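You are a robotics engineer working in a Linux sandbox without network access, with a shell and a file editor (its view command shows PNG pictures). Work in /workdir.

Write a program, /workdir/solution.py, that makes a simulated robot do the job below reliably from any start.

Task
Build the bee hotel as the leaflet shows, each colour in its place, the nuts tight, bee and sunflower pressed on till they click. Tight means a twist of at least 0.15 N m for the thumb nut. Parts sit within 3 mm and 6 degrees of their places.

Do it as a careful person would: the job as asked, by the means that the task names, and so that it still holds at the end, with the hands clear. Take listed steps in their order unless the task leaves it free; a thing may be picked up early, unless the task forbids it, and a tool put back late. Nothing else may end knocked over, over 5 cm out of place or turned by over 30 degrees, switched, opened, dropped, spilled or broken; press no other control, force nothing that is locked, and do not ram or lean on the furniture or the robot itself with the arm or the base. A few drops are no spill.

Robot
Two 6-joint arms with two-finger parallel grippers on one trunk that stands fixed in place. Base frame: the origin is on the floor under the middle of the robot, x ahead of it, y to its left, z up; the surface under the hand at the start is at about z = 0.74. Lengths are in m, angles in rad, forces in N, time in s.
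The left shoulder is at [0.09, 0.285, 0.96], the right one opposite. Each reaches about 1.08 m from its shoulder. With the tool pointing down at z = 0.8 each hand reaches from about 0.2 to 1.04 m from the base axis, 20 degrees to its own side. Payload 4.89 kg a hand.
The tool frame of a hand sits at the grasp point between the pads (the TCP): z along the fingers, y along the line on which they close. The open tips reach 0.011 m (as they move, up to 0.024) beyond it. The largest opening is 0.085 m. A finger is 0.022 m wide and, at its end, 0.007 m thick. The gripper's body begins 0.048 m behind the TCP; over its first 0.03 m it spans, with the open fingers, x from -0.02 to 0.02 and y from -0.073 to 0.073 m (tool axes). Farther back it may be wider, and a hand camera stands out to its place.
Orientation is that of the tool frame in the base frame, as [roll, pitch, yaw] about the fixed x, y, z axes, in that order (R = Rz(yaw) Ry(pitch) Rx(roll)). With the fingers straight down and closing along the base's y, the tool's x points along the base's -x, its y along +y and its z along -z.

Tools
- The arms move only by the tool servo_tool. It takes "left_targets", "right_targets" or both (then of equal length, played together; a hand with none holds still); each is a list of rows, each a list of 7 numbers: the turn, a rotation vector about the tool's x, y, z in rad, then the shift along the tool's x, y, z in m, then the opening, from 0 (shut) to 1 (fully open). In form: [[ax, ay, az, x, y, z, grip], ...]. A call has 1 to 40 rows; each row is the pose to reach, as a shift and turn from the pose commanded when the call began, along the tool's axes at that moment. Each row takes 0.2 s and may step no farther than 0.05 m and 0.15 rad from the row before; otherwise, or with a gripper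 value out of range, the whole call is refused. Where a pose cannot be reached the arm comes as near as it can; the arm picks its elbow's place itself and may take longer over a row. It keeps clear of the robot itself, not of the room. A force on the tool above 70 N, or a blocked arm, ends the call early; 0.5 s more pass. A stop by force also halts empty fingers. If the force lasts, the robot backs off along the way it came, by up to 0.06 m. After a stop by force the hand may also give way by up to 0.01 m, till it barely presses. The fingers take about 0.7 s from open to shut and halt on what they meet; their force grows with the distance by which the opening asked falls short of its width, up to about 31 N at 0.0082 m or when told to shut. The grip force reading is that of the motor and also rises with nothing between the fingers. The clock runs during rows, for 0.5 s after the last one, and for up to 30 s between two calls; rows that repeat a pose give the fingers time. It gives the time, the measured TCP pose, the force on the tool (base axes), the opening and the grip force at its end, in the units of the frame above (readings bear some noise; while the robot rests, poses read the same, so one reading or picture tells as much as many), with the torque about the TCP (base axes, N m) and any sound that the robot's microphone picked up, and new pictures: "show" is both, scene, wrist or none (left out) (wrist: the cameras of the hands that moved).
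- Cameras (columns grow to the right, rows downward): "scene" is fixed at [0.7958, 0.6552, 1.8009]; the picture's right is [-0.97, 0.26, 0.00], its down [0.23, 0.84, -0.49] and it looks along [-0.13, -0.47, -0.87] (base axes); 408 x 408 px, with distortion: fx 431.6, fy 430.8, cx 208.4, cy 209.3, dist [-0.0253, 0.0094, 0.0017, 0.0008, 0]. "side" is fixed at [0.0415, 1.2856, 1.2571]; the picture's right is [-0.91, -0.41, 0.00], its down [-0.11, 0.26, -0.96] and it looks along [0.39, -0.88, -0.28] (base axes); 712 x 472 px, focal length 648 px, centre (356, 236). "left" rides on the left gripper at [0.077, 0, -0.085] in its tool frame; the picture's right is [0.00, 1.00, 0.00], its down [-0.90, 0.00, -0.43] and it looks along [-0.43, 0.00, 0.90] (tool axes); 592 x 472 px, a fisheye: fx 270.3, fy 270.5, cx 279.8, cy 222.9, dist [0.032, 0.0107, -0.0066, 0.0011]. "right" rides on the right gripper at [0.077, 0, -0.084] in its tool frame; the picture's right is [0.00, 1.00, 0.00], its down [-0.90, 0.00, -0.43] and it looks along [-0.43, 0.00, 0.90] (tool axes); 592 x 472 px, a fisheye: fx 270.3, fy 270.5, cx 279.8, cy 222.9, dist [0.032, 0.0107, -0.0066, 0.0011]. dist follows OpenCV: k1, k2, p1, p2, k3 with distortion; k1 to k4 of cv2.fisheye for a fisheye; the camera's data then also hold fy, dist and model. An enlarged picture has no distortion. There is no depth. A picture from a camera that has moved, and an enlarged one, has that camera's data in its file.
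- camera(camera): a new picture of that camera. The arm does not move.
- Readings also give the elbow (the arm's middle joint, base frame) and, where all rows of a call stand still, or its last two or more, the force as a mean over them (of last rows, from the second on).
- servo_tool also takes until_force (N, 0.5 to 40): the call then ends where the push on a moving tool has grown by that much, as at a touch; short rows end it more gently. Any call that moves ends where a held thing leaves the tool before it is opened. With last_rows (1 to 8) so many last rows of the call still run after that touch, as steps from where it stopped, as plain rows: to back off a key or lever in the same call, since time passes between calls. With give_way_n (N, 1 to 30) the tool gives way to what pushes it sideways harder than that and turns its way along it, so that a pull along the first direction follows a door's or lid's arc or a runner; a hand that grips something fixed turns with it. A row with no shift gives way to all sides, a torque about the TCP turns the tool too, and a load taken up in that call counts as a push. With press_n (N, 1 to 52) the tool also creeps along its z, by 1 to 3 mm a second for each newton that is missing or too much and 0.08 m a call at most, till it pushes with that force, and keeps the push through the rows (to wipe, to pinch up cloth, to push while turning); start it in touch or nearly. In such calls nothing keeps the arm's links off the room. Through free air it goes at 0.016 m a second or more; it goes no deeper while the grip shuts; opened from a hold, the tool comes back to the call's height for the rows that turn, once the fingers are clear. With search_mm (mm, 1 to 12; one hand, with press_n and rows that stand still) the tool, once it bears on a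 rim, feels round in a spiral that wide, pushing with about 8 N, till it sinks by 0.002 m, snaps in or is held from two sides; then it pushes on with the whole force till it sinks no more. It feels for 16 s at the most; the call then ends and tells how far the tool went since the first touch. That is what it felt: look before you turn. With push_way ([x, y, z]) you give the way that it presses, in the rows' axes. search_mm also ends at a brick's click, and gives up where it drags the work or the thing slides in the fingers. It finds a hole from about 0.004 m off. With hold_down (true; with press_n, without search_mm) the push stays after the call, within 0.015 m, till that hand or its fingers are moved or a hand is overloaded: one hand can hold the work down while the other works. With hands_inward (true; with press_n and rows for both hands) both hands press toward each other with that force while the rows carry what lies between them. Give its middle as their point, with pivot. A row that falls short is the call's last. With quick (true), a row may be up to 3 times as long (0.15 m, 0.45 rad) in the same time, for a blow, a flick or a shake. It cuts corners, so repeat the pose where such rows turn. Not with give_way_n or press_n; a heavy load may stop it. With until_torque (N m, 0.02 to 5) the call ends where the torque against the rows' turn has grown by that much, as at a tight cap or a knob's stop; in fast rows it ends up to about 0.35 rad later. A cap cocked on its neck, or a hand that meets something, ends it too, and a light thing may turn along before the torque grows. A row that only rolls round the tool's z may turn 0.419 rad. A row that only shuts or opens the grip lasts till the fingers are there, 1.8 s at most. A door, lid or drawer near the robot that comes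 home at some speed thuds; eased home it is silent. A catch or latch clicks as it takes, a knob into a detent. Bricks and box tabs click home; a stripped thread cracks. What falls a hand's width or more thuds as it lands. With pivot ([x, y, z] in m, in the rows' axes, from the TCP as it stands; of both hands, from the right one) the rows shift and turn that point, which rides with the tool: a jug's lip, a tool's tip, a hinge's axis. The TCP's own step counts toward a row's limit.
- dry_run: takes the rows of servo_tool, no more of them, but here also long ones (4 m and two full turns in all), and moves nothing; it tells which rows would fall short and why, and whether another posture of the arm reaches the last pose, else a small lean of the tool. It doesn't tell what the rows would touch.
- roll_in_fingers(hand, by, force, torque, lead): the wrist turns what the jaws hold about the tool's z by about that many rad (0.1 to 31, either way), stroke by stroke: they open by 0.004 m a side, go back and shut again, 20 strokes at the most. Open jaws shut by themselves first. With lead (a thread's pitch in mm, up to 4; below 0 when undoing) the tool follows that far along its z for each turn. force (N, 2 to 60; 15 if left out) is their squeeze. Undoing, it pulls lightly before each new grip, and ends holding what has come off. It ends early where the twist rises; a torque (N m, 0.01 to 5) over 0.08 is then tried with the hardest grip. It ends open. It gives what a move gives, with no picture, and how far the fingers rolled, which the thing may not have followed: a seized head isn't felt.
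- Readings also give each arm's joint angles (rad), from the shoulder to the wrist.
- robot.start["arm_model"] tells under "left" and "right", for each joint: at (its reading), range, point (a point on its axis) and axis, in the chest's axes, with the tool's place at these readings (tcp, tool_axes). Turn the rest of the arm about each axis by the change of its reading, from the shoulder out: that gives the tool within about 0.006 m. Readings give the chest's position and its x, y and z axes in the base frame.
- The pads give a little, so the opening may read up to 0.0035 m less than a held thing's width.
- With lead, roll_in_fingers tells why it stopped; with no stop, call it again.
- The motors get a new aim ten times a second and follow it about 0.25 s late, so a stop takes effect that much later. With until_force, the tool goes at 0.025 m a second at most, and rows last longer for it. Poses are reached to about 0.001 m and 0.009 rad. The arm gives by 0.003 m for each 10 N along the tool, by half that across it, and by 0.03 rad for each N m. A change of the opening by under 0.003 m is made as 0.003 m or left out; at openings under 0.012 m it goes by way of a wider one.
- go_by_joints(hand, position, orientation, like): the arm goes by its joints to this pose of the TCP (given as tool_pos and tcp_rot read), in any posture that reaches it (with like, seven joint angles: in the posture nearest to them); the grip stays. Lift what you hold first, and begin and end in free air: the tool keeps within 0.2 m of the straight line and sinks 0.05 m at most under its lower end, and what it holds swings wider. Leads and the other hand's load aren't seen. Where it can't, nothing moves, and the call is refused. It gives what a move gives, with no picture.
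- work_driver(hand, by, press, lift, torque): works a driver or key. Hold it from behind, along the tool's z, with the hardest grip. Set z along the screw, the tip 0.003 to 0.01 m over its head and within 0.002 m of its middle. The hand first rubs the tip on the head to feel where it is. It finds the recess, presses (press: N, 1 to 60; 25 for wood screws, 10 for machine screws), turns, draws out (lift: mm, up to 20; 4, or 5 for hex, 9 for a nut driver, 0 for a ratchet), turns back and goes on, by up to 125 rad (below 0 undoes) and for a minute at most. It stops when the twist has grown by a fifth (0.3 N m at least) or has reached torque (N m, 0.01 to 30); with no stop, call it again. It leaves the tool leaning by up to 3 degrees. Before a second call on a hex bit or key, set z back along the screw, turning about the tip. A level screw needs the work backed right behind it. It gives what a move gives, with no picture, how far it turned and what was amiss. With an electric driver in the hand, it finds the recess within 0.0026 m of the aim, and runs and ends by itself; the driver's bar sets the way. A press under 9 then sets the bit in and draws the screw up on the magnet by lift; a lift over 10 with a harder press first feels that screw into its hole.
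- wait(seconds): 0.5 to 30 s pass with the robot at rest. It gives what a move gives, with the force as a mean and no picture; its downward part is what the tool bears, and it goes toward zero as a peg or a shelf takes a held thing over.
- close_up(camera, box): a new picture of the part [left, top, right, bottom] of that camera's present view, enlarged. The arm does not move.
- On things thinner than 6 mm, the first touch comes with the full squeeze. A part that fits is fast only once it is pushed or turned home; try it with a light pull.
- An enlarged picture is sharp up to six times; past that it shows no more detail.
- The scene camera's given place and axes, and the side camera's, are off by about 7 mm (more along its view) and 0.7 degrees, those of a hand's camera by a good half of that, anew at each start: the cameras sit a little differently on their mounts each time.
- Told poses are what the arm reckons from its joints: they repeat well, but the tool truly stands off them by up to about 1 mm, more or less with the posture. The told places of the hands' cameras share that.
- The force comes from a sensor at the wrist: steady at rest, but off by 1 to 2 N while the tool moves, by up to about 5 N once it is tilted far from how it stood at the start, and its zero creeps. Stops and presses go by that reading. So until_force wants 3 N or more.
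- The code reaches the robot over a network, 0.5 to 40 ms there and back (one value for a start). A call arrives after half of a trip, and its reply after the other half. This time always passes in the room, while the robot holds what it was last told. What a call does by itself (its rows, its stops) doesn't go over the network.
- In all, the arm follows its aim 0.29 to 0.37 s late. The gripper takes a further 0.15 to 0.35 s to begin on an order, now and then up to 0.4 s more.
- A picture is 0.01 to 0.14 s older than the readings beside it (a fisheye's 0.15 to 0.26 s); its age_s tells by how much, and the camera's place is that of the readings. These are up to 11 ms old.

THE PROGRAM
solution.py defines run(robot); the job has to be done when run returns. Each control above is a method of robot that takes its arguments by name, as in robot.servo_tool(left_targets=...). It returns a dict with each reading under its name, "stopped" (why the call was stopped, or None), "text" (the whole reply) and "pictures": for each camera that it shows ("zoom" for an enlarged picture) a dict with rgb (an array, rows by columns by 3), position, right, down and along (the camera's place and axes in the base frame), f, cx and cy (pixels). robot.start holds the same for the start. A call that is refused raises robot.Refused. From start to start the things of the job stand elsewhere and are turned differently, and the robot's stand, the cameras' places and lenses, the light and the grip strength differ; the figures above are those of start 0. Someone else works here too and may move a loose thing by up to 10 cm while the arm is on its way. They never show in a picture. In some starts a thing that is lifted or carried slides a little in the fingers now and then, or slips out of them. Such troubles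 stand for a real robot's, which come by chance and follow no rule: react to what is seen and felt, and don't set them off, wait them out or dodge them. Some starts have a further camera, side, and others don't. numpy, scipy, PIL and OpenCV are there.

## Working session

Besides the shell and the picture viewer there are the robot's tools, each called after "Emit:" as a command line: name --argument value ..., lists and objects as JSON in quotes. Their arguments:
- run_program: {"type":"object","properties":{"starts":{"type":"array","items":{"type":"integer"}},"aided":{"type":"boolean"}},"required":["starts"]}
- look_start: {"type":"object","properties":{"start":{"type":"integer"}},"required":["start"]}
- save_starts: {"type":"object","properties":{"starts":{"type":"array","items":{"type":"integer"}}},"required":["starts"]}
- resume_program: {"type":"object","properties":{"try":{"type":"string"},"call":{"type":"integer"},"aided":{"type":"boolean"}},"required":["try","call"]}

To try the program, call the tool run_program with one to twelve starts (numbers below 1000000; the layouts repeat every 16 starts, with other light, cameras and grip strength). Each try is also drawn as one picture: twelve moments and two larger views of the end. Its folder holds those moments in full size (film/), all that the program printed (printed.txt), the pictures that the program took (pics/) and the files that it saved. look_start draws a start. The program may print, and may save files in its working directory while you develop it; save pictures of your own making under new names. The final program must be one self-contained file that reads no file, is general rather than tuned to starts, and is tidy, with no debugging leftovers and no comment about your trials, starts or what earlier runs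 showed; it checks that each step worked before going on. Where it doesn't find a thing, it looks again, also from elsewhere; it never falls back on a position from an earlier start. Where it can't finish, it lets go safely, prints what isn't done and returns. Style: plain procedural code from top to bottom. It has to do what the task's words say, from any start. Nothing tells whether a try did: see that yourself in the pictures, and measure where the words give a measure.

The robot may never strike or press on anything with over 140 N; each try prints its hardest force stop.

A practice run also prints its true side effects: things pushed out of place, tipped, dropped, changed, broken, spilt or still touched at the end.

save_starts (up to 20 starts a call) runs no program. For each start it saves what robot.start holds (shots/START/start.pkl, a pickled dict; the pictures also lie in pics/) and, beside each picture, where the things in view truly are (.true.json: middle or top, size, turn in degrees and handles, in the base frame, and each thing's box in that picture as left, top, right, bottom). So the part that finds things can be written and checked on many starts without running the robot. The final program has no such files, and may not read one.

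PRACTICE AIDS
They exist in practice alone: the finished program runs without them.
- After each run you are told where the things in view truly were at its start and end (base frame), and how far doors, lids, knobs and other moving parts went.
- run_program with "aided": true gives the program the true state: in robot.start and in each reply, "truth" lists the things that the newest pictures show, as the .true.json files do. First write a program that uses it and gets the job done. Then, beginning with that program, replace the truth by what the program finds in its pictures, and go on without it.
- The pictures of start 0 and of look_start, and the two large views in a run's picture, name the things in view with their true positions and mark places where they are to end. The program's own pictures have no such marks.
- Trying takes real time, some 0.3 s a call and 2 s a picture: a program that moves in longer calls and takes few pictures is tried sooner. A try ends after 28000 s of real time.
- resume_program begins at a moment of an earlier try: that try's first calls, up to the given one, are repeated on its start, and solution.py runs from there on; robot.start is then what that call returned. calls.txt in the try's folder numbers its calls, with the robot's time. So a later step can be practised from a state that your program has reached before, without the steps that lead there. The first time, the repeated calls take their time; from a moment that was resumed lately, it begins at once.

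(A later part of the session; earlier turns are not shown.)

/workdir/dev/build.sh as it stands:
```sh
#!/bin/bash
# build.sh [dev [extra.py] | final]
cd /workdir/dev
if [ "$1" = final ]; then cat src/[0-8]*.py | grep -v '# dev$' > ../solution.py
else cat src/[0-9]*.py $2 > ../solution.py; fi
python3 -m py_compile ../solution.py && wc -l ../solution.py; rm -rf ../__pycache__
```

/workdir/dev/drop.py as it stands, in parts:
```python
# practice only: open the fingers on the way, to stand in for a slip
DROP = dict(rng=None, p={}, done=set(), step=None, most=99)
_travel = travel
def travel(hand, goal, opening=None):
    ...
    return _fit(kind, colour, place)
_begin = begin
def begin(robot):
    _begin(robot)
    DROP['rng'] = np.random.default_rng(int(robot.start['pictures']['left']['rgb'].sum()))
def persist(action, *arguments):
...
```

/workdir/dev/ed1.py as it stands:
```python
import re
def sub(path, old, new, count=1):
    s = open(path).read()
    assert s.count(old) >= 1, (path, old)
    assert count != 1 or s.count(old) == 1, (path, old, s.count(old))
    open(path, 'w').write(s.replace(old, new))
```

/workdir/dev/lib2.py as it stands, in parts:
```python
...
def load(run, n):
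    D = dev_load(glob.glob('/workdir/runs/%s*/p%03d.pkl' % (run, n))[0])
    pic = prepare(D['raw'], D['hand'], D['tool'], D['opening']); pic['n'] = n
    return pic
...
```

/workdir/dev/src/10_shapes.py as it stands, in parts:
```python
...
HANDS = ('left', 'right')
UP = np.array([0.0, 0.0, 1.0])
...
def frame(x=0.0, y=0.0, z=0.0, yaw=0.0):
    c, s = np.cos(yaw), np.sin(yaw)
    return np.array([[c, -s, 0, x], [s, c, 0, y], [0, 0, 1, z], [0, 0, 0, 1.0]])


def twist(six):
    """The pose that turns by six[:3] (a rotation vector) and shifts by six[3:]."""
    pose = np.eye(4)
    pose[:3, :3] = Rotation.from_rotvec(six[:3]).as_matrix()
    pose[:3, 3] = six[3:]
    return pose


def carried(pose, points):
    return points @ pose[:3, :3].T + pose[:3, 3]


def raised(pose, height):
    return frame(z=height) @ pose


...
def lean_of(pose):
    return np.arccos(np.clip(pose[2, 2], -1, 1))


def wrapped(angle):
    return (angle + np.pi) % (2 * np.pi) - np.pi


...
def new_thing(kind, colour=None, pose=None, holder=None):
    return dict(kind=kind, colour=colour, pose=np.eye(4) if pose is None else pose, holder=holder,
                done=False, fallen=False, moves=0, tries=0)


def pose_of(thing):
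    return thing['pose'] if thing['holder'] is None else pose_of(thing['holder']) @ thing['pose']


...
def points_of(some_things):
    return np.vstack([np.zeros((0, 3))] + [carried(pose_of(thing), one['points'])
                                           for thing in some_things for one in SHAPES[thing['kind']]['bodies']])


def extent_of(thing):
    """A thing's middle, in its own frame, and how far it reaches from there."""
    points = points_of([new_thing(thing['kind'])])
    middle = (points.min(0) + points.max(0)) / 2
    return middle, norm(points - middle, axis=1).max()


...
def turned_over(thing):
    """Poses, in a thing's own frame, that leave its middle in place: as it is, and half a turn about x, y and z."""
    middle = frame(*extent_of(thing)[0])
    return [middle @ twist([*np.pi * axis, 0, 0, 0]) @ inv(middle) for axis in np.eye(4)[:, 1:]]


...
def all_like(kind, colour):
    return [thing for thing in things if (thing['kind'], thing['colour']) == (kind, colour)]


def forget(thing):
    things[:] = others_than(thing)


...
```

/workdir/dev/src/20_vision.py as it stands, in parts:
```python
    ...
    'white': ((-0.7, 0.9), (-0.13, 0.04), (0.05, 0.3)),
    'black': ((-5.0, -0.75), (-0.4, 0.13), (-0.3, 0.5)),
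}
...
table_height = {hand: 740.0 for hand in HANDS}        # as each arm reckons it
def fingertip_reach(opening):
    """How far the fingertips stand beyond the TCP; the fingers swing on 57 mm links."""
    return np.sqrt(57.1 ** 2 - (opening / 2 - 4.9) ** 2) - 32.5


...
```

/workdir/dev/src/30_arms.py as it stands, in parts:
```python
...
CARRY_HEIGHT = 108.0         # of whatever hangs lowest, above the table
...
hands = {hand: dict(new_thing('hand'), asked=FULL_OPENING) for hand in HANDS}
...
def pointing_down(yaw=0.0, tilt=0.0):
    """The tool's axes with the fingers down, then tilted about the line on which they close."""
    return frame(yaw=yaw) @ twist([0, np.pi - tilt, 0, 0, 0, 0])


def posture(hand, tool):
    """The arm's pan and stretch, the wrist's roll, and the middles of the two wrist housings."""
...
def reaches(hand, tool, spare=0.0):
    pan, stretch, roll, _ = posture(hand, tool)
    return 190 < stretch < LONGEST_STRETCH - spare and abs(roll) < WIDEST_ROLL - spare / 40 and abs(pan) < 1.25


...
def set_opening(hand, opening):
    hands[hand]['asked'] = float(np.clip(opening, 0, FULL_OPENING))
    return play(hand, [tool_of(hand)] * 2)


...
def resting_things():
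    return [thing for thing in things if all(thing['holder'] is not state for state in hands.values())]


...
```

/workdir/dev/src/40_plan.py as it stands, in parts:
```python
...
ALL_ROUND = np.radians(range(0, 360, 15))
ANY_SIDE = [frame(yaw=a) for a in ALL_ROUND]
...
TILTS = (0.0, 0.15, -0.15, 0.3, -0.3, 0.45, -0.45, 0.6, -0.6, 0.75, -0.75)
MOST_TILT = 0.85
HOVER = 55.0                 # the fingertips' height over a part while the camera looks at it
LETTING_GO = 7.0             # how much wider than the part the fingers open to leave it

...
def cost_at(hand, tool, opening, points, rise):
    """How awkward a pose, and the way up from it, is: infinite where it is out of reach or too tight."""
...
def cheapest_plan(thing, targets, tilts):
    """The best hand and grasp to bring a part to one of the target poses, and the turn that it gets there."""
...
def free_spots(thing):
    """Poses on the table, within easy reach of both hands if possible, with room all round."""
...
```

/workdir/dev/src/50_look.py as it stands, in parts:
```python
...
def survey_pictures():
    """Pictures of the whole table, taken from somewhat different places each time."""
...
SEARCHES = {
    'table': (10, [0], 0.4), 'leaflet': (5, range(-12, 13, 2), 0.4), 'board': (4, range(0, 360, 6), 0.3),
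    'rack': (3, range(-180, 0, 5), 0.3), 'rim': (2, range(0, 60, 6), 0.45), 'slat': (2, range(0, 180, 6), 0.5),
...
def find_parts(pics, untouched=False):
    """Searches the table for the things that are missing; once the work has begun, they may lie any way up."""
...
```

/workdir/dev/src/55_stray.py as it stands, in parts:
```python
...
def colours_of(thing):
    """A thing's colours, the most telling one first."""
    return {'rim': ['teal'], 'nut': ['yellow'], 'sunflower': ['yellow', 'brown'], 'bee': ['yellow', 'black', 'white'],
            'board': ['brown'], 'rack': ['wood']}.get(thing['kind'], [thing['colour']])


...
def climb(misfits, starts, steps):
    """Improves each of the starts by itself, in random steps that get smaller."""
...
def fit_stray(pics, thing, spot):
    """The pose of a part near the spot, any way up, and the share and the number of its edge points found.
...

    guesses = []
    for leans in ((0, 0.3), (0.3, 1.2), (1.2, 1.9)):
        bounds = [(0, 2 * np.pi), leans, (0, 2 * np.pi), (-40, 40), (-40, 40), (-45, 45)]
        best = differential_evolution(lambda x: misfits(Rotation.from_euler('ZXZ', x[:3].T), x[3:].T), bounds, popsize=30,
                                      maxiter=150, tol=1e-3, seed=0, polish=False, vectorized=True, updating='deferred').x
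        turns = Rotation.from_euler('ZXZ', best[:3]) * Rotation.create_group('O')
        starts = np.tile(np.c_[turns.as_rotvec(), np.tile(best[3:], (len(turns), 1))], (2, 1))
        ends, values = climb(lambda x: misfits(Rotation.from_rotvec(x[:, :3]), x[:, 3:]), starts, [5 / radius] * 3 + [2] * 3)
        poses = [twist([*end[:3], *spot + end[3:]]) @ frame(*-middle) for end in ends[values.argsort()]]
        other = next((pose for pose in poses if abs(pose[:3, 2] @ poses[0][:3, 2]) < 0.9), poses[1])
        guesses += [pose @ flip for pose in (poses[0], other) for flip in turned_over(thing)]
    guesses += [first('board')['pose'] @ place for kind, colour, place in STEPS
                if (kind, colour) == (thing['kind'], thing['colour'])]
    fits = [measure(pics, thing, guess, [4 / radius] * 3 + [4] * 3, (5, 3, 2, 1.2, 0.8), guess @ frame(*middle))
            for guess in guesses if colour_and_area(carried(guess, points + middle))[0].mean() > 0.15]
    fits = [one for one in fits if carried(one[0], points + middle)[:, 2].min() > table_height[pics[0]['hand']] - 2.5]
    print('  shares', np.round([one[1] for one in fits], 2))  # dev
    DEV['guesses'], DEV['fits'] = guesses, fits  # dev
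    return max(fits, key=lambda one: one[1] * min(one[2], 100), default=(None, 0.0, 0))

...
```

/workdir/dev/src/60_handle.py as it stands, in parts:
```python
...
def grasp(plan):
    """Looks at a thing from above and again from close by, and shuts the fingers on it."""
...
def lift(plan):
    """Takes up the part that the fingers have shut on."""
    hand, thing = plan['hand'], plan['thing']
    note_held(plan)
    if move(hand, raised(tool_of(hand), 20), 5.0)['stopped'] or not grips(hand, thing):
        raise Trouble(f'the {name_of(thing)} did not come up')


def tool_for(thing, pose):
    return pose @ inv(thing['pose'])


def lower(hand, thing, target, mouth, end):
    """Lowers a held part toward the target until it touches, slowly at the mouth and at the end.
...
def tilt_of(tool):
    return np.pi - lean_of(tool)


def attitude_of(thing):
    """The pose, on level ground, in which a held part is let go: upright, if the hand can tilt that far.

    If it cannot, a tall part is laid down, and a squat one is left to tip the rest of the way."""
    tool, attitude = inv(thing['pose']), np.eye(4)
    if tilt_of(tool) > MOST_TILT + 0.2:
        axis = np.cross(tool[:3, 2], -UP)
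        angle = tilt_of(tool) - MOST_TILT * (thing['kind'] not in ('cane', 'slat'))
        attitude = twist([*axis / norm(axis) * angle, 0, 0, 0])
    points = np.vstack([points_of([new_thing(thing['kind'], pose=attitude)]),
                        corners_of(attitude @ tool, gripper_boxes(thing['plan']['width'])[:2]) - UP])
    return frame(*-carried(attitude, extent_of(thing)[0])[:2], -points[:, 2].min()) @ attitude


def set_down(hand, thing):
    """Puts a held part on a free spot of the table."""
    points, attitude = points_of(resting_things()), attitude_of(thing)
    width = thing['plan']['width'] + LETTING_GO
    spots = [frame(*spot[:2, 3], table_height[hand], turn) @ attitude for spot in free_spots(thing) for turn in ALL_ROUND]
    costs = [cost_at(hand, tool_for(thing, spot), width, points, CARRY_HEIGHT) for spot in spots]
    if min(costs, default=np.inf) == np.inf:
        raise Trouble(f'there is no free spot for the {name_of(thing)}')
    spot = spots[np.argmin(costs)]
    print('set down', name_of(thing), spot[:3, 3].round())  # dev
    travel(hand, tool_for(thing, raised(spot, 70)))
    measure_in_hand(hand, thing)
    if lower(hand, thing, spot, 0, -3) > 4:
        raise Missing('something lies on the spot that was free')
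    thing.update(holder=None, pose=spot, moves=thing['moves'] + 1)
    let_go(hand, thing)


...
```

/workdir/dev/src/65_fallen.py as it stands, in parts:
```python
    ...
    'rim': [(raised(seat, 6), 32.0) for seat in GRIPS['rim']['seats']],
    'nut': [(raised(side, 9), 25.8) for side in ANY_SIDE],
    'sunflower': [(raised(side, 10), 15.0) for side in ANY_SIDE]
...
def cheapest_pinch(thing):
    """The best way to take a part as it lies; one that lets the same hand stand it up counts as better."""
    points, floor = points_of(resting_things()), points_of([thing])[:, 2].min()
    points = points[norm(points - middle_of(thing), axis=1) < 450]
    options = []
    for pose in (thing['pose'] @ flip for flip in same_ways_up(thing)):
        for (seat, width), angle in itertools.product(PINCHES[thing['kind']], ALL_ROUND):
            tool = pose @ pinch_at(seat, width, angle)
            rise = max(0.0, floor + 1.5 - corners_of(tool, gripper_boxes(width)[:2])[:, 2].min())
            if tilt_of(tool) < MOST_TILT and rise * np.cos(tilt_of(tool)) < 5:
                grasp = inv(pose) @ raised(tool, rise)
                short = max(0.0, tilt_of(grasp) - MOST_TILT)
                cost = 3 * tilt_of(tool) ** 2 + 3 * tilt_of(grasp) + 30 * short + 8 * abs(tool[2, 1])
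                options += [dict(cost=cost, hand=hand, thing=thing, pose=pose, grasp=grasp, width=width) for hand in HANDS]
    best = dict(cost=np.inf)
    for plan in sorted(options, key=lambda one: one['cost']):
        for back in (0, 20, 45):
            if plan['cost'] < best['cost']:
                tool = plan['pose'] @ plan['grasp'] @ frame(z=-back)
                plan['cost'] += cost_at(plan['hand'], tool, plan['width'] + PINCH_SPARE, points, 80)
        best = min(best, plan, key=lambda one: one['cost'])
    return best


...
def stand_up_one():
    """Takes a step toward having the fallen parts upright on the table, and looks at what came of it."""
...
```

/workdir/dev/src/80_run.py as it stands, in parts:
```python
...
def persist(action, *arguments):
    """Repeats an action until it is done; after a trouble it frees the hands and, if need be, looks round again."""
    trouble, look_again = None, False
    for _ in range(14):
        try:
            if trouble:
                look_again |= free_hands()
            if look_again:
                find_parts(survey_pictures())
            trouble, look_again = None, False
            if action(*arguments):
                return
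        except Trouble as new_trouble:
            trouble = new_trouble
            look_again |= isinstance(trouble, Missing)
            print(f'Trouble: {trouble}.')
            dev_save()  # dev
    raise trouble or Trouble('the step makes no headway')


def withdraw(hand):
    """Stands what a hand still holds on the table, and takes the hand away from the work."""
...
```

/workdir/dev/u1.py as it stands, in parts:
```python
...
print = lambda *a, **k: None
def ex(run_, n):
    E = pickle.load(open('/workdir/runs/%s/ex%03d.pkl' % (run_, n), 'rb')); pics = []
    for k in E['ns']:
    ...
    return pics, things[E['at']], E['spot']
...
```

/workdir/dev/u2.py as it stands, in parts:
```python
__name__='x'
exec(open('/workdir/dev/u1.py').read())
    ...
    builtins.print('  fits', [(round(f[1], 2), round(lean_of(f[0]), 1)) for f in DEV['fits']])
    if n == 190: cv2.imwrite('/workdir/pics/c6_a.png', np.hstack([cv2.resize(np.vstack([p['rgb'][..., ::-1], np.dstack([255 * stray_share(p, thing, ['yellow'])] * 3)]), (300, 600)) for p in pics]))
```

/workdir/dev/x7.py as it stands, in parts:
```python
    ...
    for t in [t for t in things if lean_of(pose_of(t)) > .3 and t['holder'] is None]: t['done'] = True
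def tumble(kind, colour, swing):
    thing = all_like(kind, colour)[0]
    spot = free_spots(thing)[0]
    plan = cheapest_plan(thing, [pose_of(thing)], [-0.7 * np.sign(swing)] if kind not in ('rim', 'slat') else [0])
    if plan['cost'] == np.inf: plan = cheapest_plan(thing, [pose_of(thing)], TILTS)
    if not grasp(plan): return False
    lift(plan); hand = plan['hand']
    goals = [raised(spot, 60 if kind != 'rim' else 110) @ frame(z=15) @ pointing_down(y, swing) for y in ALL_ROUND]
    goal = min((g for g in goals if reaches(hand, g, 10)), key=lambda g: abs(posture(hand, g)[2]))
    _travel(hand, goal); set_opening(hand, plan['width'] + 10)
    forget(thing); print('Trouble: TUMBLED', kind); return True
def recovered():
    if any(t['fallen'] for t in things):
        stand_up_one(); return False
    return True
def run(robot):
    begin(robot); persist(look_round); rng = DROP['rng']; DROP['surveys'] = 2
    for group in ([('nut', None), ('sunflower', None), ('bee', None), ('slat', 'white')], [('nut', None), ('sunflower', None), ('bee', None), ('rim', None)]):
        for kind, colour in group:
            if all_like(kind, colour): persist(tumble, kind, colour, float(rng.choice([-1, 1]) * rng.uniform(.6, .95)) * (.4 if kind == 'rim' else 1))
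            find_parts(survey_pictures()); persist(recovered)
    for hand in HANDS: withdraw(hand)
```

```bash
cd /workdir/dev; sed 's/\[.*\]//' /tmp/r2.txt | awk '{print}' | cut -c1-100; sed -i "s/for run_, n in .*/for run_, n in (('023_start5', 45), ('024_start46', 134)):/; s/if n == 190/if n == 134/" u2.py; python3 u2.py 2>&1 | sed 's/np.float64//g'
```

```text
start11 46 beige cane 0.48 -> 0.96 469  moved 21.8 lean 0.00 good 4/25 7.4s
start11 52 beige cane 0.40 -> 0.46 43  moved 30.5 lean 1.52 good 4/22 7.2s
start11 58 beige cane 0.45 -> 0.43 85  moved 1.8 lean 1.79 good 11/24 5.4s
start11 84 yellow slat 0.82 -> 0.82 449  moved 0.0 lean 1.77 good 2/23 6.4s
start11 90 beige cane 0.00 -> 0.20 72  moved 12.7 lean 1.91 good 15/16 9.5s
start11 96 beige cane 0.49 -> 0.97 475  moved 21.2 lean 0.00 good 4/24 11.8s
start11 102 beige cane 0.27 -> 0.22 63  moved 10.0 lean 1.38 good 14/20 8.7s
start11 110 yellow slat 0.82 -> 0.82 444  moved 0.0 lean 3.14 good 6/12 7.9s
start11 137 green cane 0.80 -> 0.79 364  moved 0.1 lean 1.56 good 6/24 9.0s
start11 143 beige cane 0.47 -> 0.27 100  moved 13.8 lean 1.99 good 16/24 9.1s
start11 149 beige cane 0.82 -> 0.81 365  moved 0.4 lean 1.57 good 8/16 9.1s
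start11 156 beige cane 0.99 -> 0.98 522  moved 0.0 lean 0.00 good 12/19 8.8s
start11 162 green cane 0.82 -> 0.79 428  moved 0.2 lean 1.55 good 6/24 9.1s
start11 169 green cane 0.82 -> 0.83 443  moved 0.3 lean 1.57 good 12/18 8.1s
start11 187 green cane 0.81 -> 0.80 428  moved 0.2 lean 1.57 good 12/24 8.5s
start11 222 green cane 0.79 -> 0.80 425  moved 0.1 lean 1.57 good 12/22 8.6s
start11 229 green cane 0.92 -> 0.91 480  moved 0.1 lean 0.00 good 8/24 9.1s
start14 46 beige cane 0.89 -> 0.89 475  moved 0.2 lean 1.56 good 12/24 9.4s
start14 53 beige cane 0.98 -> 0.98 521  moved 0.0 lean 0.00 good 12/21 9.5s
start14 78 yellow slat 0.95 -> 0.95 357  moved 0.0 lean 0.00 good 4/24 9.0s
start14 103 green cane 0.92 -> 0.93 303  moved 0.4 lean 0.00 good 9/25 10.3s
start15 46 beige cane 0.86 -> 0.89 454  moved 0.1 lean 1.57 good 10/26 9.5s
start15 53 beige cane 0.97 -> 0.97 516  moved 0.0 lean 0.00 good 12/24 9.1s
start15 79 yellow slat 0.93 -> 0.93 503  moved 0.1 lean 1.83 good 4/22 9.7s
start15 87 yellow slat 0.83 -> 0.83 429  moved 0.1 lean 0.00 good 4/11 7.9s
start15 112 green cane 0.81 -> 0.79 429  moved 0.4 lean 1.56 good 12/24 9.4s
start15 119 green cane 0.96 -> 0.95 504  moved 0.1 lean 0.00 good 12/20 9.5s
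start9 45 beige cane 0.83 -> 0.83 447  moved 0.2 lean 1.57 good 12/20 9.6s
start9 52 beige cane 0.97 -> 0.97 512  moved 0.1 lean 0.00 good 12/24 8.8s
start9 77 yellow slat 0.94 -> 0.94 408  moved 0.0 lean 0.00 good 6/22 9.1s
start9 103 green cane 0.99 -> 0.99 506  moved 0.2 lean 0.00 good 8/20 9.7s
start9 122 green cane 0.81 -> 0.72 394  moved 1.3 lean 1.57 good 12/24 9.5s
start9 129 green cane 0.99 -> 0.99 525  moved 0.1 lean 0.00 good 12/24 9.0s
start5 171 white slat 0.90 -> 0.91 517  moved 0.1 lean 3.13 good 4/20 7.8s
start41 50 beige cane 0.94 -> 0.94 498  moved 0.1 lean 0.00 good 12/20 8.5s
start51 56 beige cane 0.76 -> 0.91 482  moved 0.5 lean 0.00 good 2/14 8.2s
start51 130 rim 0.81 -> 0.81 1328  moved 0.0 lean 0.00 good 3/16 10.5s
start53 109 rim 0.82 -> 0.82 1351  moved 0.1 lean 0.00 good 4/15 11.3s
[ WARN:0@16.528] global loadsave.cpp:1063 imwrite_ Unsupported depth image for selected encoder is fallbacked to CV_8U.
45 spot [550. -92. 747.]
  guesses [[550.0, -90.0, 11.0, (1.41)], [551.0, -92.0, 10.0, (1.51)], [553.0, -92.0, 10.0, (1.04)], [553.0, -92.0, 10.0, (1.64)], [554.0, -91.0, 11.0, (1.68)], [551.0, -91.0, 10.0, (1.47)], [781.0, -96.0, 88.0, (0.0)]]
  fits [(0.44, (1.7)), (0.44, (1.5)), (0.46, (1.5)), (0.45, (1.7)), (0.46, (1.7)), (0.42, (1.4)), (0.4, (1.4)), (0.44, (1.7))]
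134 spot [561.  -7. 747.]
  guesses [[562.0, -8.0, 11.0, (1.41)], [560.0, -6.0, 11.0, (1.37)], [559.0, -6.0, 11.0, (1.41)], [560.0, -6.0, 11.0, (1.9)], [559.0, -6.0, 11.0, (1.34)], [562.0, -8.0, 11.0, (1.53)], [868.0, -159.0, 88.0, (0.0)]]
  fits [(0.46, (1.3)), (0.42, (1.7)), (0.39, (1.7)), (0.44, (1.3))]
```

View /workdir/pics/c6_a.png

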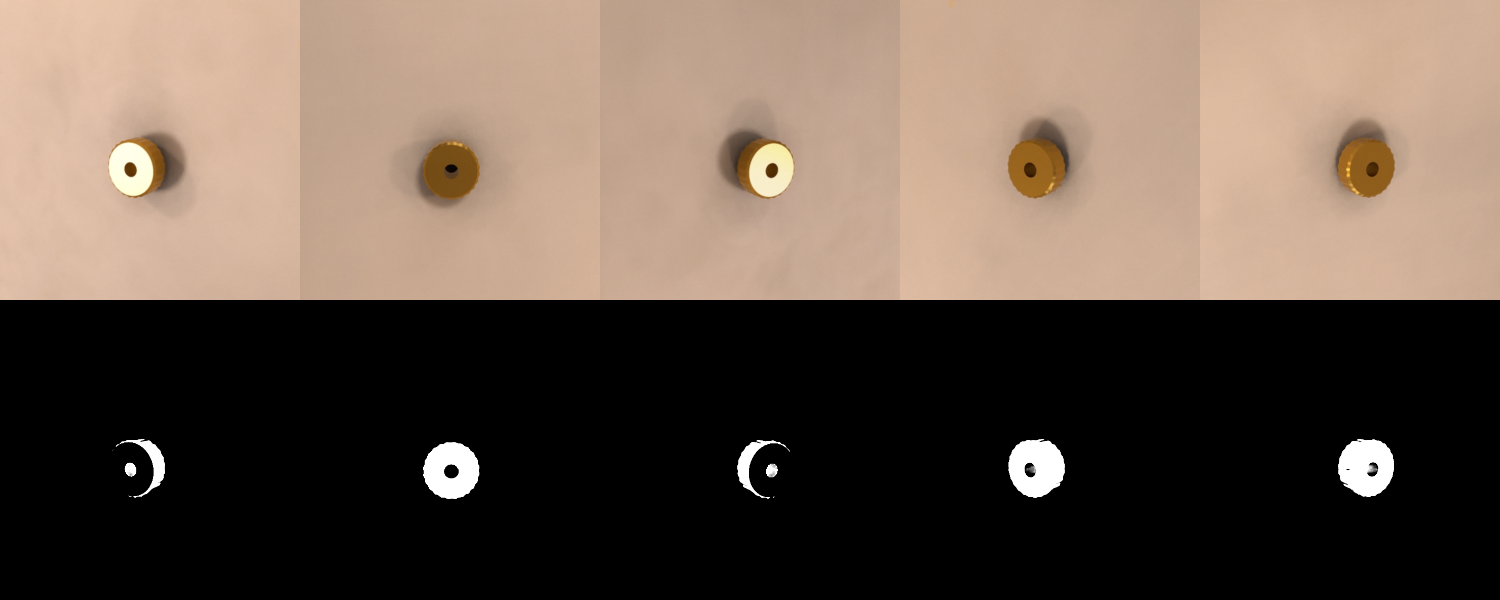

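```bash
cd /workdir/dev; cat > /tmp/e.py <<'E'
exec(open('/workdir/dev/ed1.py').read())
P='/workdir/dev/src/55_stray.py'
sub(P,"""        poses = [twist([*end[:3], *spot + end[3:]]) @ frame(*-middle) for end in ends[values.argsort()]]
        other = next((pose for pose in poses if abs(pose[:3, 2] @ poses[0][:3, 2]) < 0.9), poses[1])
        guesses += [pose @ flip for pose in (poses[0], other) for flip in turned_over(thing)]
""","""        poses = [twist([*x[:3], *spot + x[3:]]) @ frame(*-middle) for x in (unclimbed, *ends[values.argsort()])]
        other = next((pose for pose in poses[2:] if abs(pose[:3, 2] @ poses[1][:3, 2]) < 0.9), poses[2])
        guesses += [pose @ flip for pose in (*poses[:2], other) for flip in turned_over(thing)]
""")
sub(P,"""        ends, values = climb(""","""        unclimbed = np.r_[Rotation.from_euler('ZXZ', best[:3]).as_rotvec(), best[3:]]
        ends, values = climb(""")
sub(P,"'nut': ['yellow']","'nut': ['yellow', 'glare']")
P='/workdir/dev/src/20_vision.py'
sub(P,"""    'black':""","""    'glare': ((0.2, 3.0), (-0.35, 0.1), (-0.6, 0.03)),
    'black':""")

# release tilt and pinches
P='/workdir/dev/src/60_handle.py'
sub(P,'''def attitude_of(thing):''','''def most_tilt(grasp):
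    """How far the hand can tilt over the table with this grasp: less far if its camera then goes underneath."""
    return 1.12 if grasp[2, 0] > 0 else 0.8


def attitude_of(thing):''')
sub(P,"""    if tilt_of(tool) > MOST_TILT + 0.2:""","""    if tilt_of(tool) > most_tilt(tool) + 0.05:""")
sub(P,"""angle = tilt_of(tool) - MOST_TILT * (""","""angle = tilt_of(tool) - most_tilt(tool) * (""")
sub(P,"""lower(hand, thing, spot, 0, -3) > 4:""","""lower(hand, thing, spot, 0, -3) > 7:""")
P='/workdir/dev/src/65_fallen.py'
sub(P,"short = max(0.0, tilt_of(grasp) - MOST_TILT)","short = max(0.0, tilt_of(grasp) - most_tilt(grasp))")
sub(P,"""'nut': [(raised(side, 9), 25.8) for side in ANY_SIDE],""","""'nut': [(raised(side, z), 25.8) for z in (9, 6.2) for side in ANY_SIDE],""")
E
python3 /tmp/e.py; cat > u3.py <<'E'
__name__='x'
exec(open('/workdir/dev/u1.py').read())
for run_, n in (('024_start45', 134), ('024_start45', 161), ('024_start45', 261), ('023_start2', 45), ('023_start5', 190), ('023_start2', 72), ('023_start5', 279), ('023_start5', 317), ('023_start2', 99), ('023_start5', 118), ('023_start5', 361), ('023_start5', 45), ('024_start46', 134)):
    key = '/tmp/fit_%s_%d.pkl' % (run_, n)
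    pics, thing, spot = ex(run_, n)
    if not os.path.exists(key): pickle.dump(fit_stray(pics, thing, spot), open(key, 'wb'))
    pose, share, hits = pickle.load(open(key, 'rb')); thing['pose'] = pose
    plan = cheapest_pinch(thing); s = '%s %d %s share %.2f lean %.2f: ' % (run_, n, thing['kind'], share, lean_of(pose))
    if plan['cost'] < np.inf:
        tool = plan['pose'] @ plan['grasp']; thing.update(pose=inv(plan['grasp']), plan=plan, holder=hands[plan['hand']])
        att = attitude_of(thing); points = points_of(resting_things())
        spots = [frame(*sp[:2, 3], table_height[plan['hand']], turn) @ att for sp in free_spots(thing) for turn in ALL_ROUND]
        costs = [cost_at(plan['hand'], tool_for(thing, sp), plan['width'] + 7, points, CARRY_HEIGHT) for sp in spots]
        s += '%s w %.0f cost %.1f tilt %.2f axis z %.2f cam up %d after %.2f release lean %.2f drop %.1f, spots %d best %.1f; middle in pad %s' % (plan['hand'], plan['width'], plan['cost'], tilt_of(tool), tool[2, 1], tool[2, 0] > 0, tilt_of(plan['grasp']), lean_of(att), points_of([new_thing(thing['kind'], pose=att)])[:, 2].min(), np.isfinite(costs).sum(), min(costs), (carried(inv(plan['grasp']), extent_of(thing)[0]) - [0, 0, fingertip_reach(plan['width'])]).round(1))
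    builtins.print(s)
E
python3 u3.py
```

```text
024_start45 134 nut share 0.90 lean 3.13: right w 26 cost 48.5 tilt 0.79 axis z -0.01 cam up 0 after 2.36 release lean 1.24 drop 3.7, spots 34 best 1.9; middle in pad [ 5.4  0.  -1.7]
024_start45 161 nut share 0.88 lean 3.12: left w 26 cost 48.5 tilt 0.80 axis z 0.00 cam up 0 after 2.36 release lean 1.24 drop 3.7, spots 30 best 1.9; middle in pad [ 5.3 -0.  -1.9]
024_start45 261 nut share 0.93 lean 2.59: right w 26 cost 32.2 tilt 0.76 axis z 0.04 cam up 0 after 1.83 release lean 0.71 drop 3.3, spots 32 best 1.9; middle in pad [ 0.8 -0.2 -4.4]
023_start2 45 nut share 0.95 lean 1.56: left w 26 cost 6.8 tilt 0.52 axis z 0.00 cam up 0 after 1.05 release lean 0.00 drop 5.0, spots 39 best 0.7; middle in pad [-1.8 -0.  -5.6]
023_start5 190 nut share 0.91 lean 1.59: right w 26 cost 7.8 tilt 0.81 axis z -0.09 cam up 1 after 0.79 release lean 0.00 drop 4.8, spots 37 best 0.8; middle in pad [-0.6  0.3 -3.2]
023_start2 72 sunflower share 0.91 lean 2.40: left w 37 cost 22.5 tilt 0.83 axis z -0.00 cam up 0 after 1.57 release lean 0.45 drop 6.7, spots 36 best 2.0; middle in pad [ 5.4  0.  -5.6]
023_start5 279 sunflower share 0.87 lean 2.42: right w 37 cost 31.3 tilt 0.60 axis z -0.10 cam up 0 after 1.83 release lean 0.71 drop 3.7, spots 18 best 2.1; middle in pad [ 5.8  0.4 -3. ]
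023_start5 317 sunflower share 0.91 lean 3.14: left w 37 cost 47.7 tilt 0.78 axis z -0.00 cam up 0 after 2.36 release lean 1.24 drop 1.5, spots 8 best 2.1; middle in pad [ 5.8  0.  -1.2]
023_start2 99 bee share 0.89 lean 3.14: right w 32 cost 72.6 tilt 0.01 axis z -0.00 cam up 0 after 3.14 release lean 2.02 drop 7.1, spots 0 best inf; middle in pad [ 0.   0.  -3.7]
023_start5 118 bee share 0.93 lean 2.38: left w 18 cost 61.2 tilt 0.53 axis z -0.50 cam up 1 after 2.62 release lean 1.50 drop 0.0, spots 27 best 1.0; middle in pad [-1.1  2.5 -4.2]
023_start5 361 bee share 0.81 lean 1.58: left w 32 cost 22.2 tilt 0.16 axis z -0.16 cam up 0 after 1.57 release lean 0.45 drop 3.4, spots 25 best 1.9; middle in pad [-0.7  0.6 -3.5]
023_start5 45 nut share 0.95 lean 0.03: left w 26 cost 2.7 tilt 0.03 axis z -0.00 cam up 0 after 0.00 release lean 0.00 drop 0.0, spots 66 best 0.3; middle in pad [ 0.  -0.  -4.7]
024_start46 134 nut share 0.98 lean 0.02: left w 26 cost 2.7 tilt 0.02 axis z -0.00 cam up 0 after 0.00 release lean 0.00 drop 0.0, spots 63 best 0.3; middle in pad [ 0.  -0.  -4.7]
```

```bash
cd /workdir/dev; cat > /tmp/e.py <<'E'
exec(open('/workdir/dev/ed1.py').read())
P='/workdir/dev/src/60_handle.py'
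s=open(P).read()
a=s.index('def most_tilt('); b=s.index('    points = np.vstack([points_of([new_thing(thing[\'kind\'], pose=attitude)])')
s=s[:a]+'''def lean_left(grasp):
    """The turn about the closing line by which a part stays short of upright when the hand tilts as far as it can."""
    middle, half = np.mean(TILT_RANGE), np.ptp(TILT_RANGE) / 2
    tilt = wrapped(np.copysign(tilt_of(grasp), -grasp[2, 0]) - middle)
    return tilt - np.clip(tilt, -half, half)


def attitude_of(thing):
    """The pose, on level ground, in which a held part is let go: upright, if the hand can tilt that far.

    If it cannot, a tall part is laid down, and a squat one is left to tip the rest of the way."""
    tool, turn = inv(thing['pose']), np.zeros(3)
    if abs(lean_left(tool)) > 0.08 and thing['kind'] in ('cane', 'slat'):
        turn = Rotation.align_vectors([-UP], [tool[:3, 2]])[0].as_rotvec()
    elif abs(lean_left(tool)) > 0.08:
        turn = tool[:3, 1] * lean_left(tool)
    attitude = twist([*turn, 0, 0, 0])
'''+s[b:]
open(P,'w').write(s)
P='/workdir/dev/src/65_fallen.py'
sub(P,"""                short = max(0.0, tilt_of(grasp) - most_tilt(grasp))
                cost = 3 * tilt_of(tool) ** 2 + 3 * tilt_of(grasp) + 30 * short + 8 * abs(tool[2, 1])
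""","""                cost = 3 * tilt_of(tool) ** 2 + 4 * tilt_of(grasp) + 30 * abs(lean_left(grasp)) + 8 * abs(tool[2, 1])
""")
P='/workdir/dev/src/40_plan.py'
sub(P,"MOST_TILT = 0.85\n","MOST_TILT = 0.85\nTILT_RANGE = (-1.12, 0.8)    # just over the table; with a tilt above 0 the camera goes underneath\n")
P='/workdir/dev/src/80_run.py'
sub(P,"range(14)","range(20)")
P='/workdir/dev/src/50_look.py'
sub(P,"'board': (4, range(0, 360, 6), 0.3)","'board': (4, range(0, 360, 6), 0.22)")
E
python3 /tmp/e.py; python3 u3.py | cut -c1-190; grep -h "find board" ../runs/02[1-4]*/log.txt | awk '{print $3}' | sort | uniq -c | tr '\n' ' '
```

```text
024_start45 134 nut share 0.90 lean 3.13: right w 26 cost 50.9 tilt 0.79 axis z -0.01 cam up 0 after 2.36 release lean 1.24 drop 3.7, spots 34 best 1.9; middle in pad [ 5.4  0.  -1.7]
024_start45 161 nut share 0.88 lean 3.12: left w 26 cost 50.9 tilt 0.80 axis z 0.00 cam up 0 after 2.36 release lean 1.24 drop 3.7, spots 30 best 1.9; middle in pad [ 5.3 -0.  -1.9]
024_start45 261 nut share 0.93 lean 2.59: right w 26 cost 34.0 tilt 0.76 axis z 0.04 cam up 0 after 1.83 release lean 0.71 drop 3.3, spots 32 best 1.9; middle in pad [ 0.8 -0.2 -4.4]
023_start2 45 nut share 0.95 lean 1.56: left w 26 cost 7.7 tilt 0.78 axis z 0.00 cam up 0 after 0.79 release lean 0.00 drop 4.7, spots 63 best 0.4; middle in pad [-0.6 -0.  -4.3]
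023_start5 190 nut share 0.91 lean 1.59: right w 26 cost 8.6 tilt 0.81 axis z -0.09 cam up 1 after 0.79 release lean 0.00 drop 4.8, spots 37 best 0.8; middle in pad [-0.6  0.3 -3.2]
023_start2 72 sunflower share 0.91 lean 2.40: left w 37 cost 24.1 tilt 0.83 axis z -0.00 cam up 0 after 1.57 release lean 0.45 drop 6.7, spots 36 best 2.0; middle in pad [ 5.4  0.  -5.6]
023_start5 279 sunflower share 0.87 lean 2.42: right w 37 cost 33.1 tilt 0.60 axis z -0.10 cam up 0 after 1.83 release lean 0.71 drop 3.7, spots 18 best 2.1; middle in pad [ 5.8  0.4 -3. ]
023_start5 317 sunflower share 0.91 lean 3.14: left w 37 cost 50.0 tilt 0.78 axis z -0.00 cam up 0 after 2.36 release lean 1.24 drop 1.5, spots 8 best 2.1; middle in pad [ 5.8  0.  -1.2]
023_start2 99 bee share 0.89 lean 3.14: right w 32 cost 75.7 tilt 0.01 axis z -0.00 cam up 0 after 3.14 release lean 2.02 drop 2.7, spots 42 best 1.9; middle in pad [ 0.   0.  -3.7]
023_start5 118 bee share 0.93 lean 2.38: left w 18 cost 63.8 tilt 0.53 axis z -0.50 cam up 1 after 2.62 release lean 1.50 drop 0.0, spots 27 best 1.0; middle in pad [-1.1  2.5 -4.2]
023_start5 361 bee share 0.81 lean 1.58: left w 32 cost 23.7 tilt 0.16 axis z -0.16 cam up 0 after 1.57 release lean 0.45 drop 3.4, spots 25 best 1.9; middle in pad [-0.7  0.6 -3.5]
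023_start5 45 nut share 0.95 lean 0.03: left w 26 cost 2.7 tilt 0.03 axis z -0.00 cam up 0 after 0.00 release lean 0.00 drop 0.0, spots 66 best 0.3; middle in pad [ 0.  -0.  -4.7]
024_start46 134 nut share 0.98 lean 0.02: left w 26 cost 2.7 tilt 0.02 axis z -0.00 cam up 0 after 0.00 release lean 0.00 drop 0.0, spots 63 best 0.3; middle in pad [ 0.  -0.  -4.7]
      1 0.29       2 0.3       1 0.31       1 0.32       1 0.33       1 0.34       1 0.6       2 0.62       1 0.64       2 0.65       3 0.66       2 0.67       1 0.68       3 0.69       1 0.7       3 0.71       4 0.72       1 0.73       2 0.76       2 0.77       1 0.78       3 0.79       1 0.8       1 0.82       1 0.83       2 0.84       3 0.85       7 0.86      14 0.87       3 0.88      10 0.89       3 0.9       3 0.91 
```

```bash
cd /workdir/dev; python3 - <<'E'
s=open('drop.py').read()
s=s[s.index('DROP = dict'):s.index('_travel = travel')]+s[s.index('_begin = begin'):]
s+='''
def tumble(kind, colour, swing):
    ok = [t for t in all_like(kind, colour) if not t['done'] and not t['fallen']]
    if not ok: return True
    thing = min(ok, key=lambda t: pose_of(t)[0, 3])
    spot = free_spots(thing)[0]
    plan = cheapest_plan(thing, [pose_of(thing)], [-0.7 * np.sign(swing)] if kind not in ('rim', 'slat') else [0])
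    if plan['cost'] == np.inf: plan = cheapest_plan(thing, [pose_of(thing)], TILTS)
    if plan['cost'] == np.inf: return True
    if not grasp(plan): return False
    lift(plan); hand = plan['hand']
    goals = [raised(spot, 70 if kind != 'rim' else 125) @ frame(z=15) @ pointing_down(y, swing) for y in ALL_ROUND]
    goal = min((g for g in goals if reaches(hand, g, 10)), key=lambda g: abs(posture(hand, g)[2]))
    travel(hand, goal); set_opening(hand, plan['width'] + 10)
    forget(thing); print('Trouble: TUMBLED', kind); return True
def recovered():
    if any(t['fallen'] for t in things):
        stand_up_one(); return False
    return True
def run(robot):
    begin(robot); persist(look_round); rng = DROP['rng']; DROP['surveys'] = 2
    for group in ([('nut', None), ('sunflower', None), ('bee', None)], [('sunflower', None), ('bee', None), ('nut', None), ('rim', None)]):
        for kind, colour in group:
            persist(tumble, kind, colour, float(rng.choice([-1, 1]) * rng.uniform(.65, .95)) * (.4 if kind == 'rim' else 1))
            if kind in ('sunflower',) : continue
            find_parts(survey_pictures()); persist(recovered)
    for hand in HANDS: withdraw(hand)
'''
open('x8.py','w').write(s)
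E
./build.sh dev x8.py
```

```text
1956 ../solution.py
```

Emit:
run_program --starts '[0,2,5,7]'

```text
start 0: the program ran to its end; ended at 1810 s after 736 calls; force stops 0; side effects: none; picture: runs/025_start0/film.png
truly, at the start (base frame, m): hexagon back board middle [0.478, -0.015, 0.785], turned 99.0 degrees; brown bamboo cane middle [0.801, 0.171, 0.767], turned 94.0 degrees; beige bamboo cane middle [0.724, 0.496, 0.767], turned 24.0 degrees; green bamboo cane middle [0.839, 0.285, 0.767], turned -66.0 degrees; beige bamboo cane middle [0.705, 0.413, 0.767], turned 133.0 degrees; green bamboo cane middle [0.452, 0.12, 0.767], turned -70.0 degrees; beige bamboo cane middle [0.739, -0.07, 0.767], turned -67.0 degrees; green bamboo cane middle [0.647, 0.432, 0.767], turned 101.0 degrees; yellow wall slat middle [0.616, 0.15, 0.781], turned -90.0 degrees; yellow wall slat middle [0.658, 0.15, 0.781], turned -90.0 degrees; yellow wall slat middle [0.7, 0.15, 0.781], turned -90.0 degrees; white wall slat middle [0.598, -0.182, 0.781], turned -95.0 degrees; white wall slat middle [0.639, -0.185, 0.781], turned -95.0 degrees; white wall slat middle [0.681, -0.188, 0.781], turned -95.0 degrees; hexagon rim middle [0.889, -0.457, 0.747], turned -28.0 degrees; thumb nut middle [0.806, 0.11, 0.747], turned -76.0 degrees
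truly, at the end (base frame, m): hexagon back board middle [0.478, -0.015, 0.785], turned 99.0 degrees; brown bamboo cane middle [0.801, 0.171, 0.767], turned 94.0 degrees; beige bamboo cane middle [0.724, 0.496, 0.767], turned 24.0 degrees; green bamboo cane middle [0.839, 0.285, 0.767], turned -66.0 degrees; beige bamboo cane middle [0.705, 0.413, 0.767], turned 133.0 degrees; green bamboo cane middle [0.452, 0.12, 0.767], turned -70.0 degrees; beige bamboo cane middle [0.739, -0.07, 0.767], turned -67.0 degrees; green bamboo cane middle [0.647, 0.432, 0.767], turned 101.0 degrees; yellow wall slat middle [0.616, 0.15, 0.781], turned -90.0 degrees; yellow wall slat middle [0.658, 0.15, 0.781], turned -90.0 degrees; yellow wall slat middle [0.7, 0.15, 0.781], turned -90.0 degrees; white wall slat middle [0.598, -0.182, 0.781], turned -95.0 degrees; white wall slat middle [0.639, -0.185, 0.781], turned -95.0 degrees; white wall slat middle [0.681, -0.188, 0.781], turned -95.0 degrees; hexagon rim middle [0.439, 0.375, 0.747], turned -30.0 degrees; thumb nut middle [0.806, 0.11, 0.747], turned -76.0 degrees

start 2: the program ran to its end; ended at 1753 s after 683 calls; force stops 0; side effects: none; picture: runs/025_start2/film.png
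truly, at the start (base frame, m): hexagon back board middle [0.627, -0.027, 0.785], turned 100.0 degrees; brown bamboo cane middle [0.758, 0.373, 0.767], turned 111.0 degrees; beige bamboo cane middle [0.856, 0.001, 0.767], turned -165.0 degrees; green bamboo cane middle [0.702, 0.364, 0.767], turned 78.0 degrees; beige bamboo cane middle [0.608, 0.141, 0.767], turned -85.0 degrees; green bamboo cane middle [0.671, 0.315, 0.767], turned -152.0 degrees; beige bamboo cane middle [0.868, 0.301, 0.767], turned 166.0 degrees; green bamboo cane middle [1.02, 0.231, 0.767], turned 73.0 degrees; yellow wall slat middle [0.726, 0.21, 0.781], turned -124.0 degrees; yellow wall slat middle [0.761, 0.186, 0.781], turned -124.0 degrees; yellow wall slat middle [0.795, 0.162, 0.781], turned -124.0 degrees; white wall slat middle [0.802, -0.2, 0.781], turned -88.0 degrees; white wall slat middle [0.844, -0.198, 0.781], turned -88.0 degrees; white wall slat middle [0.886, -0.197, 0.781], turned -88.0 degrees; hexagon rim middle [0.94, -0.418, 0.747], turned -24.0 degrees; thumb nut middle [0.929, 0.237, 0.747], turned 71.0 degrees
truly, at the end (base frame, m): hexagon back board middle [0.627, -0.027, 0.785], turned 100.0 degrees; brown bamboo cane middle [0.758, 0.373, 0.767], turned 111.0 degrees; beige bamboo cane middle [0.856, 0.001, 0.767], turned -165.0 degrees; green bamboo cane middle [0.702, 0.364, 0.767], turned 78.0 degrees; beige bamboo cane middle [0.608, 0.141, 0.767], turned -85.0 degrees; green bamboo cane middle [0.671, 0.315, 0.767], turned -152.0 degrees; beige bamboo cane middle [0.868, 0.301, 0.767], turned 166.0 degrees; green bamboo cane middle [1.02, 0.231, 0.767], turned 73.0 degrees; yellow wall slat middle [0.726, 0.21, 0.781], turned -124.0 degrees;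 yellow wall slat middle [0.761, 0.186, 0.781], turned -124.0 degrees; yellow wall slat middle [0.795, 0.162, 0.781], turned -124.0 degrees; white wall slat middle [0.802, -0.2, 0.781], turned -88.0 degrees; white wall slat middle [0.844, -0.198, 0.781], turned -88.0 degrees; white wall slat middle [0.886, -0.197, 0.781], turned -88.0 degrees; hexagon rim middle [0.536, -0.443, 0.747], turned -104.0 degrees; thumb nut middle [0.929, 0.237, 0.747], turned 71.0 degrees

start 5: the program ran to its end; ended at 1270 s after 462 calls; force stops 0; side effects: none; picture: runs/025_start5/film.png
truly, at the start (base frame, m): hexagon back board middle [0.779, -0.143, 0.785], turned -4.0 degrees; brown bamboo cane middle [0.777, 0.418, 0.767], turned 108.0 degrees; beige bamboo cane middle [0.618, 0.204, 0.767], turned -45.0 degrees; green bamboo cane middle [0.607, -0.042, 0.767], turned 104.0 degrees; beige bamboo cane middle [0.542, 0.066, 0.767], turned 50.0 degrees; green bamboo cane middle [0.732, 0.29, 0.767], turned -80.0 degrees; beige bamboo cane middle [0.497, 0.255, 0.767], turned -3.0 degrees; green bamboo cane middle [0.81, 0.166, 0.767], turned 19.0 degrees; yellow wall slat middle [0.621, 0.097, 0.781], turned -114.0 degrees; yellow wall slat middle [0.659, 0.079, 0.781], turned -114.0 degrees; yellow wall slat middle [0.697, 0.062, 0.781], turned -114.0 degrees; white wall slat middle [0.604, -0.358, 0.781], turned -69.0 degrees; white wall slat middle [0.643, -0.343, 0.781], turned -69.0 degrees; white wall slat middle [0.682, -0.327, 0.781], turned -69.0 degrees; hexagon rim middle [0.644, -0.601, 0.747], turned 156.0 degrees; thumb nut middle [0.644, -0.132, 0.747], turned -157.0 degrees
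truly, at the end (base frame, m): hexagon back board middle [0.779, -0.143, 0.785], turned -4.0 degrees; brown bamboo cane middle [0.777, 0.418, 0.767], turned 108.0 degrees; beige bamboo cane middle [0.618, 0.204, 0.767], turned -45.0 degrees; green bamboo cane middle [0.607, -0.042, 0.767], turned 104.0 degrees; beige bamboo cane middle [0.542, 0.066, 0.767], turned 50.0 degrees; green bamboo cane middle [0.732, 0.29, 0.767], turned -80.0 degrees; beige bamboo cane middle [0.497, 0.255, 0.767], turned -3.0 degrees; green bamboo cane middle [0.81, 0.166, 0.767], turned 19.0 degrees; yellow wall slat middle [0.621, 0.097, 0.781], turned -114.0 degrees; yellow wall slat middle [0.659, 0.079, 0.781], turned -114.0 degrees; yellow wall slat middle [0.697, 0.062, 0.781], turned -114.0 degrees; white wall slat middle [0.604, -0.358, 0.781], turned -69.0 degrees; white wall slat middle [0.643, -0.343, 0.781], turned -69.0 degrees; white wall slat middle [0.682, -0.327, 0.781], turned -69.0 degrees; hexagon rim middle [0.427, -0.371, 0.747], turned 134.0 degrees; thumb nut middle [0.644, -0.132, 0.747], turned -157.0 degrees

start 7: the program crashed; ended at 1348 s after 522 calls; force stops 1, the hardest at 143 N; side effects: pressed on wall bench with the arm or base; picture: runs/025_start7/film.png
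truly, at the start (base frame, m): hexagon back board middle [0.831, -0.141, 0.785], turned -90.0 degrees; brown bamboo cane middle [0.598, -0.057, 0.767], turned 79.0 degrees; beige bamboo cane middle [0.748, 0.143, 0.767], turned 174.0 degrees; green bamboo cane middle [0.596, -0.001, 0.767], turned -168.0 degrees; beige bamboo cane middle [0.872, 0.15, 0.767], turned 82.0 degrees; green bamboo cane middle [0.879, 0.051, 0.767], turned -121.0 degrees; beige bamboo cane middle [0.655, 0.287, 0.767], turned 119.0 degrees; green bamboo cane middle [0.596, 0.275, 0.767], turned 53.0 degrees; yellow wall slat middle [0.736, 0.019, 0.781], turned -77.0 degrees; yellow wall slat middle [0.777, 0.028, 0.781], turned -77.0 degrees; yellow wall slat middle [0.818, 0.038, 0.781], turned -77.0 degrees; white wall slat middle [0.827, -0.345, 0.781], turned -82.0 degrees; white wall slat middle [0.868, -0.339, 0.781], turned -82.0 degrees; white wall slat middle [0.91, -0.333, 0.781], turned -82.0 degrees; hexagon rim middle [0.707, -0.52, 0.747], turned 79.0 degrees; thumb nut middle [0.918, 0.101, 0.747], turned 175.0 degrees
truly, at the end (base frame, m): hexagon back board middle [0.833, -0.146, 0.785], turned -89.0 degrees; brown bamboo cane middle [0.644, -0.085, 0.751], turned -174.0 degrees; beige bamboo cane middle [0.81, 0.09, 0.751], turned -115.0 degrees; green bamboo cane middle [0.678, -0.024, 0.751], turned -100.0 degrees; beige bamboo cane middle [0.872, 0.15, 0.767], turned 82.0 degrees; green bamboo cane middle [0.879, 0.051, 0.767], turned -121.0 degrees; beige bamboo cane middle [0.655, 0.287, 0.767], turned 119.0 degrees; green bamboo cane middle [0.596, 0.275, 0.767], turned 53.0 degrees; yellow wall slat middle [0.783, -0.014, 0.781], turned -89.0 degrees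; yellow wall slat middle [0.818, -0.014, 0.781], turned -91.0 degrees; yellow wall slat middle [0.851, -0.013, 0.785], turned -92.0 degrees; white wall slat middle [0.827, -0.345, 0.781], turned -82.0 degrees; white wall slat middle [0.868, -0.339, 0.781], turned -82.0 degrees; white wall slat middle [0.91, -0.333, 0.781], turned -82.0 degrees; hexagon rim middle [0.498, -0.094, 0.747], turned -17.0 degrees; thumb nut middle [0.918, 0.101, 0.747], turned 175.0 degrees
Traceback (most recent call last):
  File "solution.py", line 1955, in run
    find_parts(survey_pictures()); persist(recovered)
               ~~~~~~~~~~~~~~~^^
  File "solution.py", line 965, in survey_pictures
    travel(hand, goal, None if load_of(hands[hand]) else FULL_OPENING)
    ~~~~~~^^^^^^^^^^^^^^^^^^^^^^^^^^^^^^^^^^^^^^^^^^^^^^^^^^^^^^^^^^^^
  File "solution.py", line 774, in travel
    raise Trouble(f'the {hand} hand was held up on its way: {reply["stopped"]}')
<run_path>.Trouble: the left hand was held up on its way: None
```

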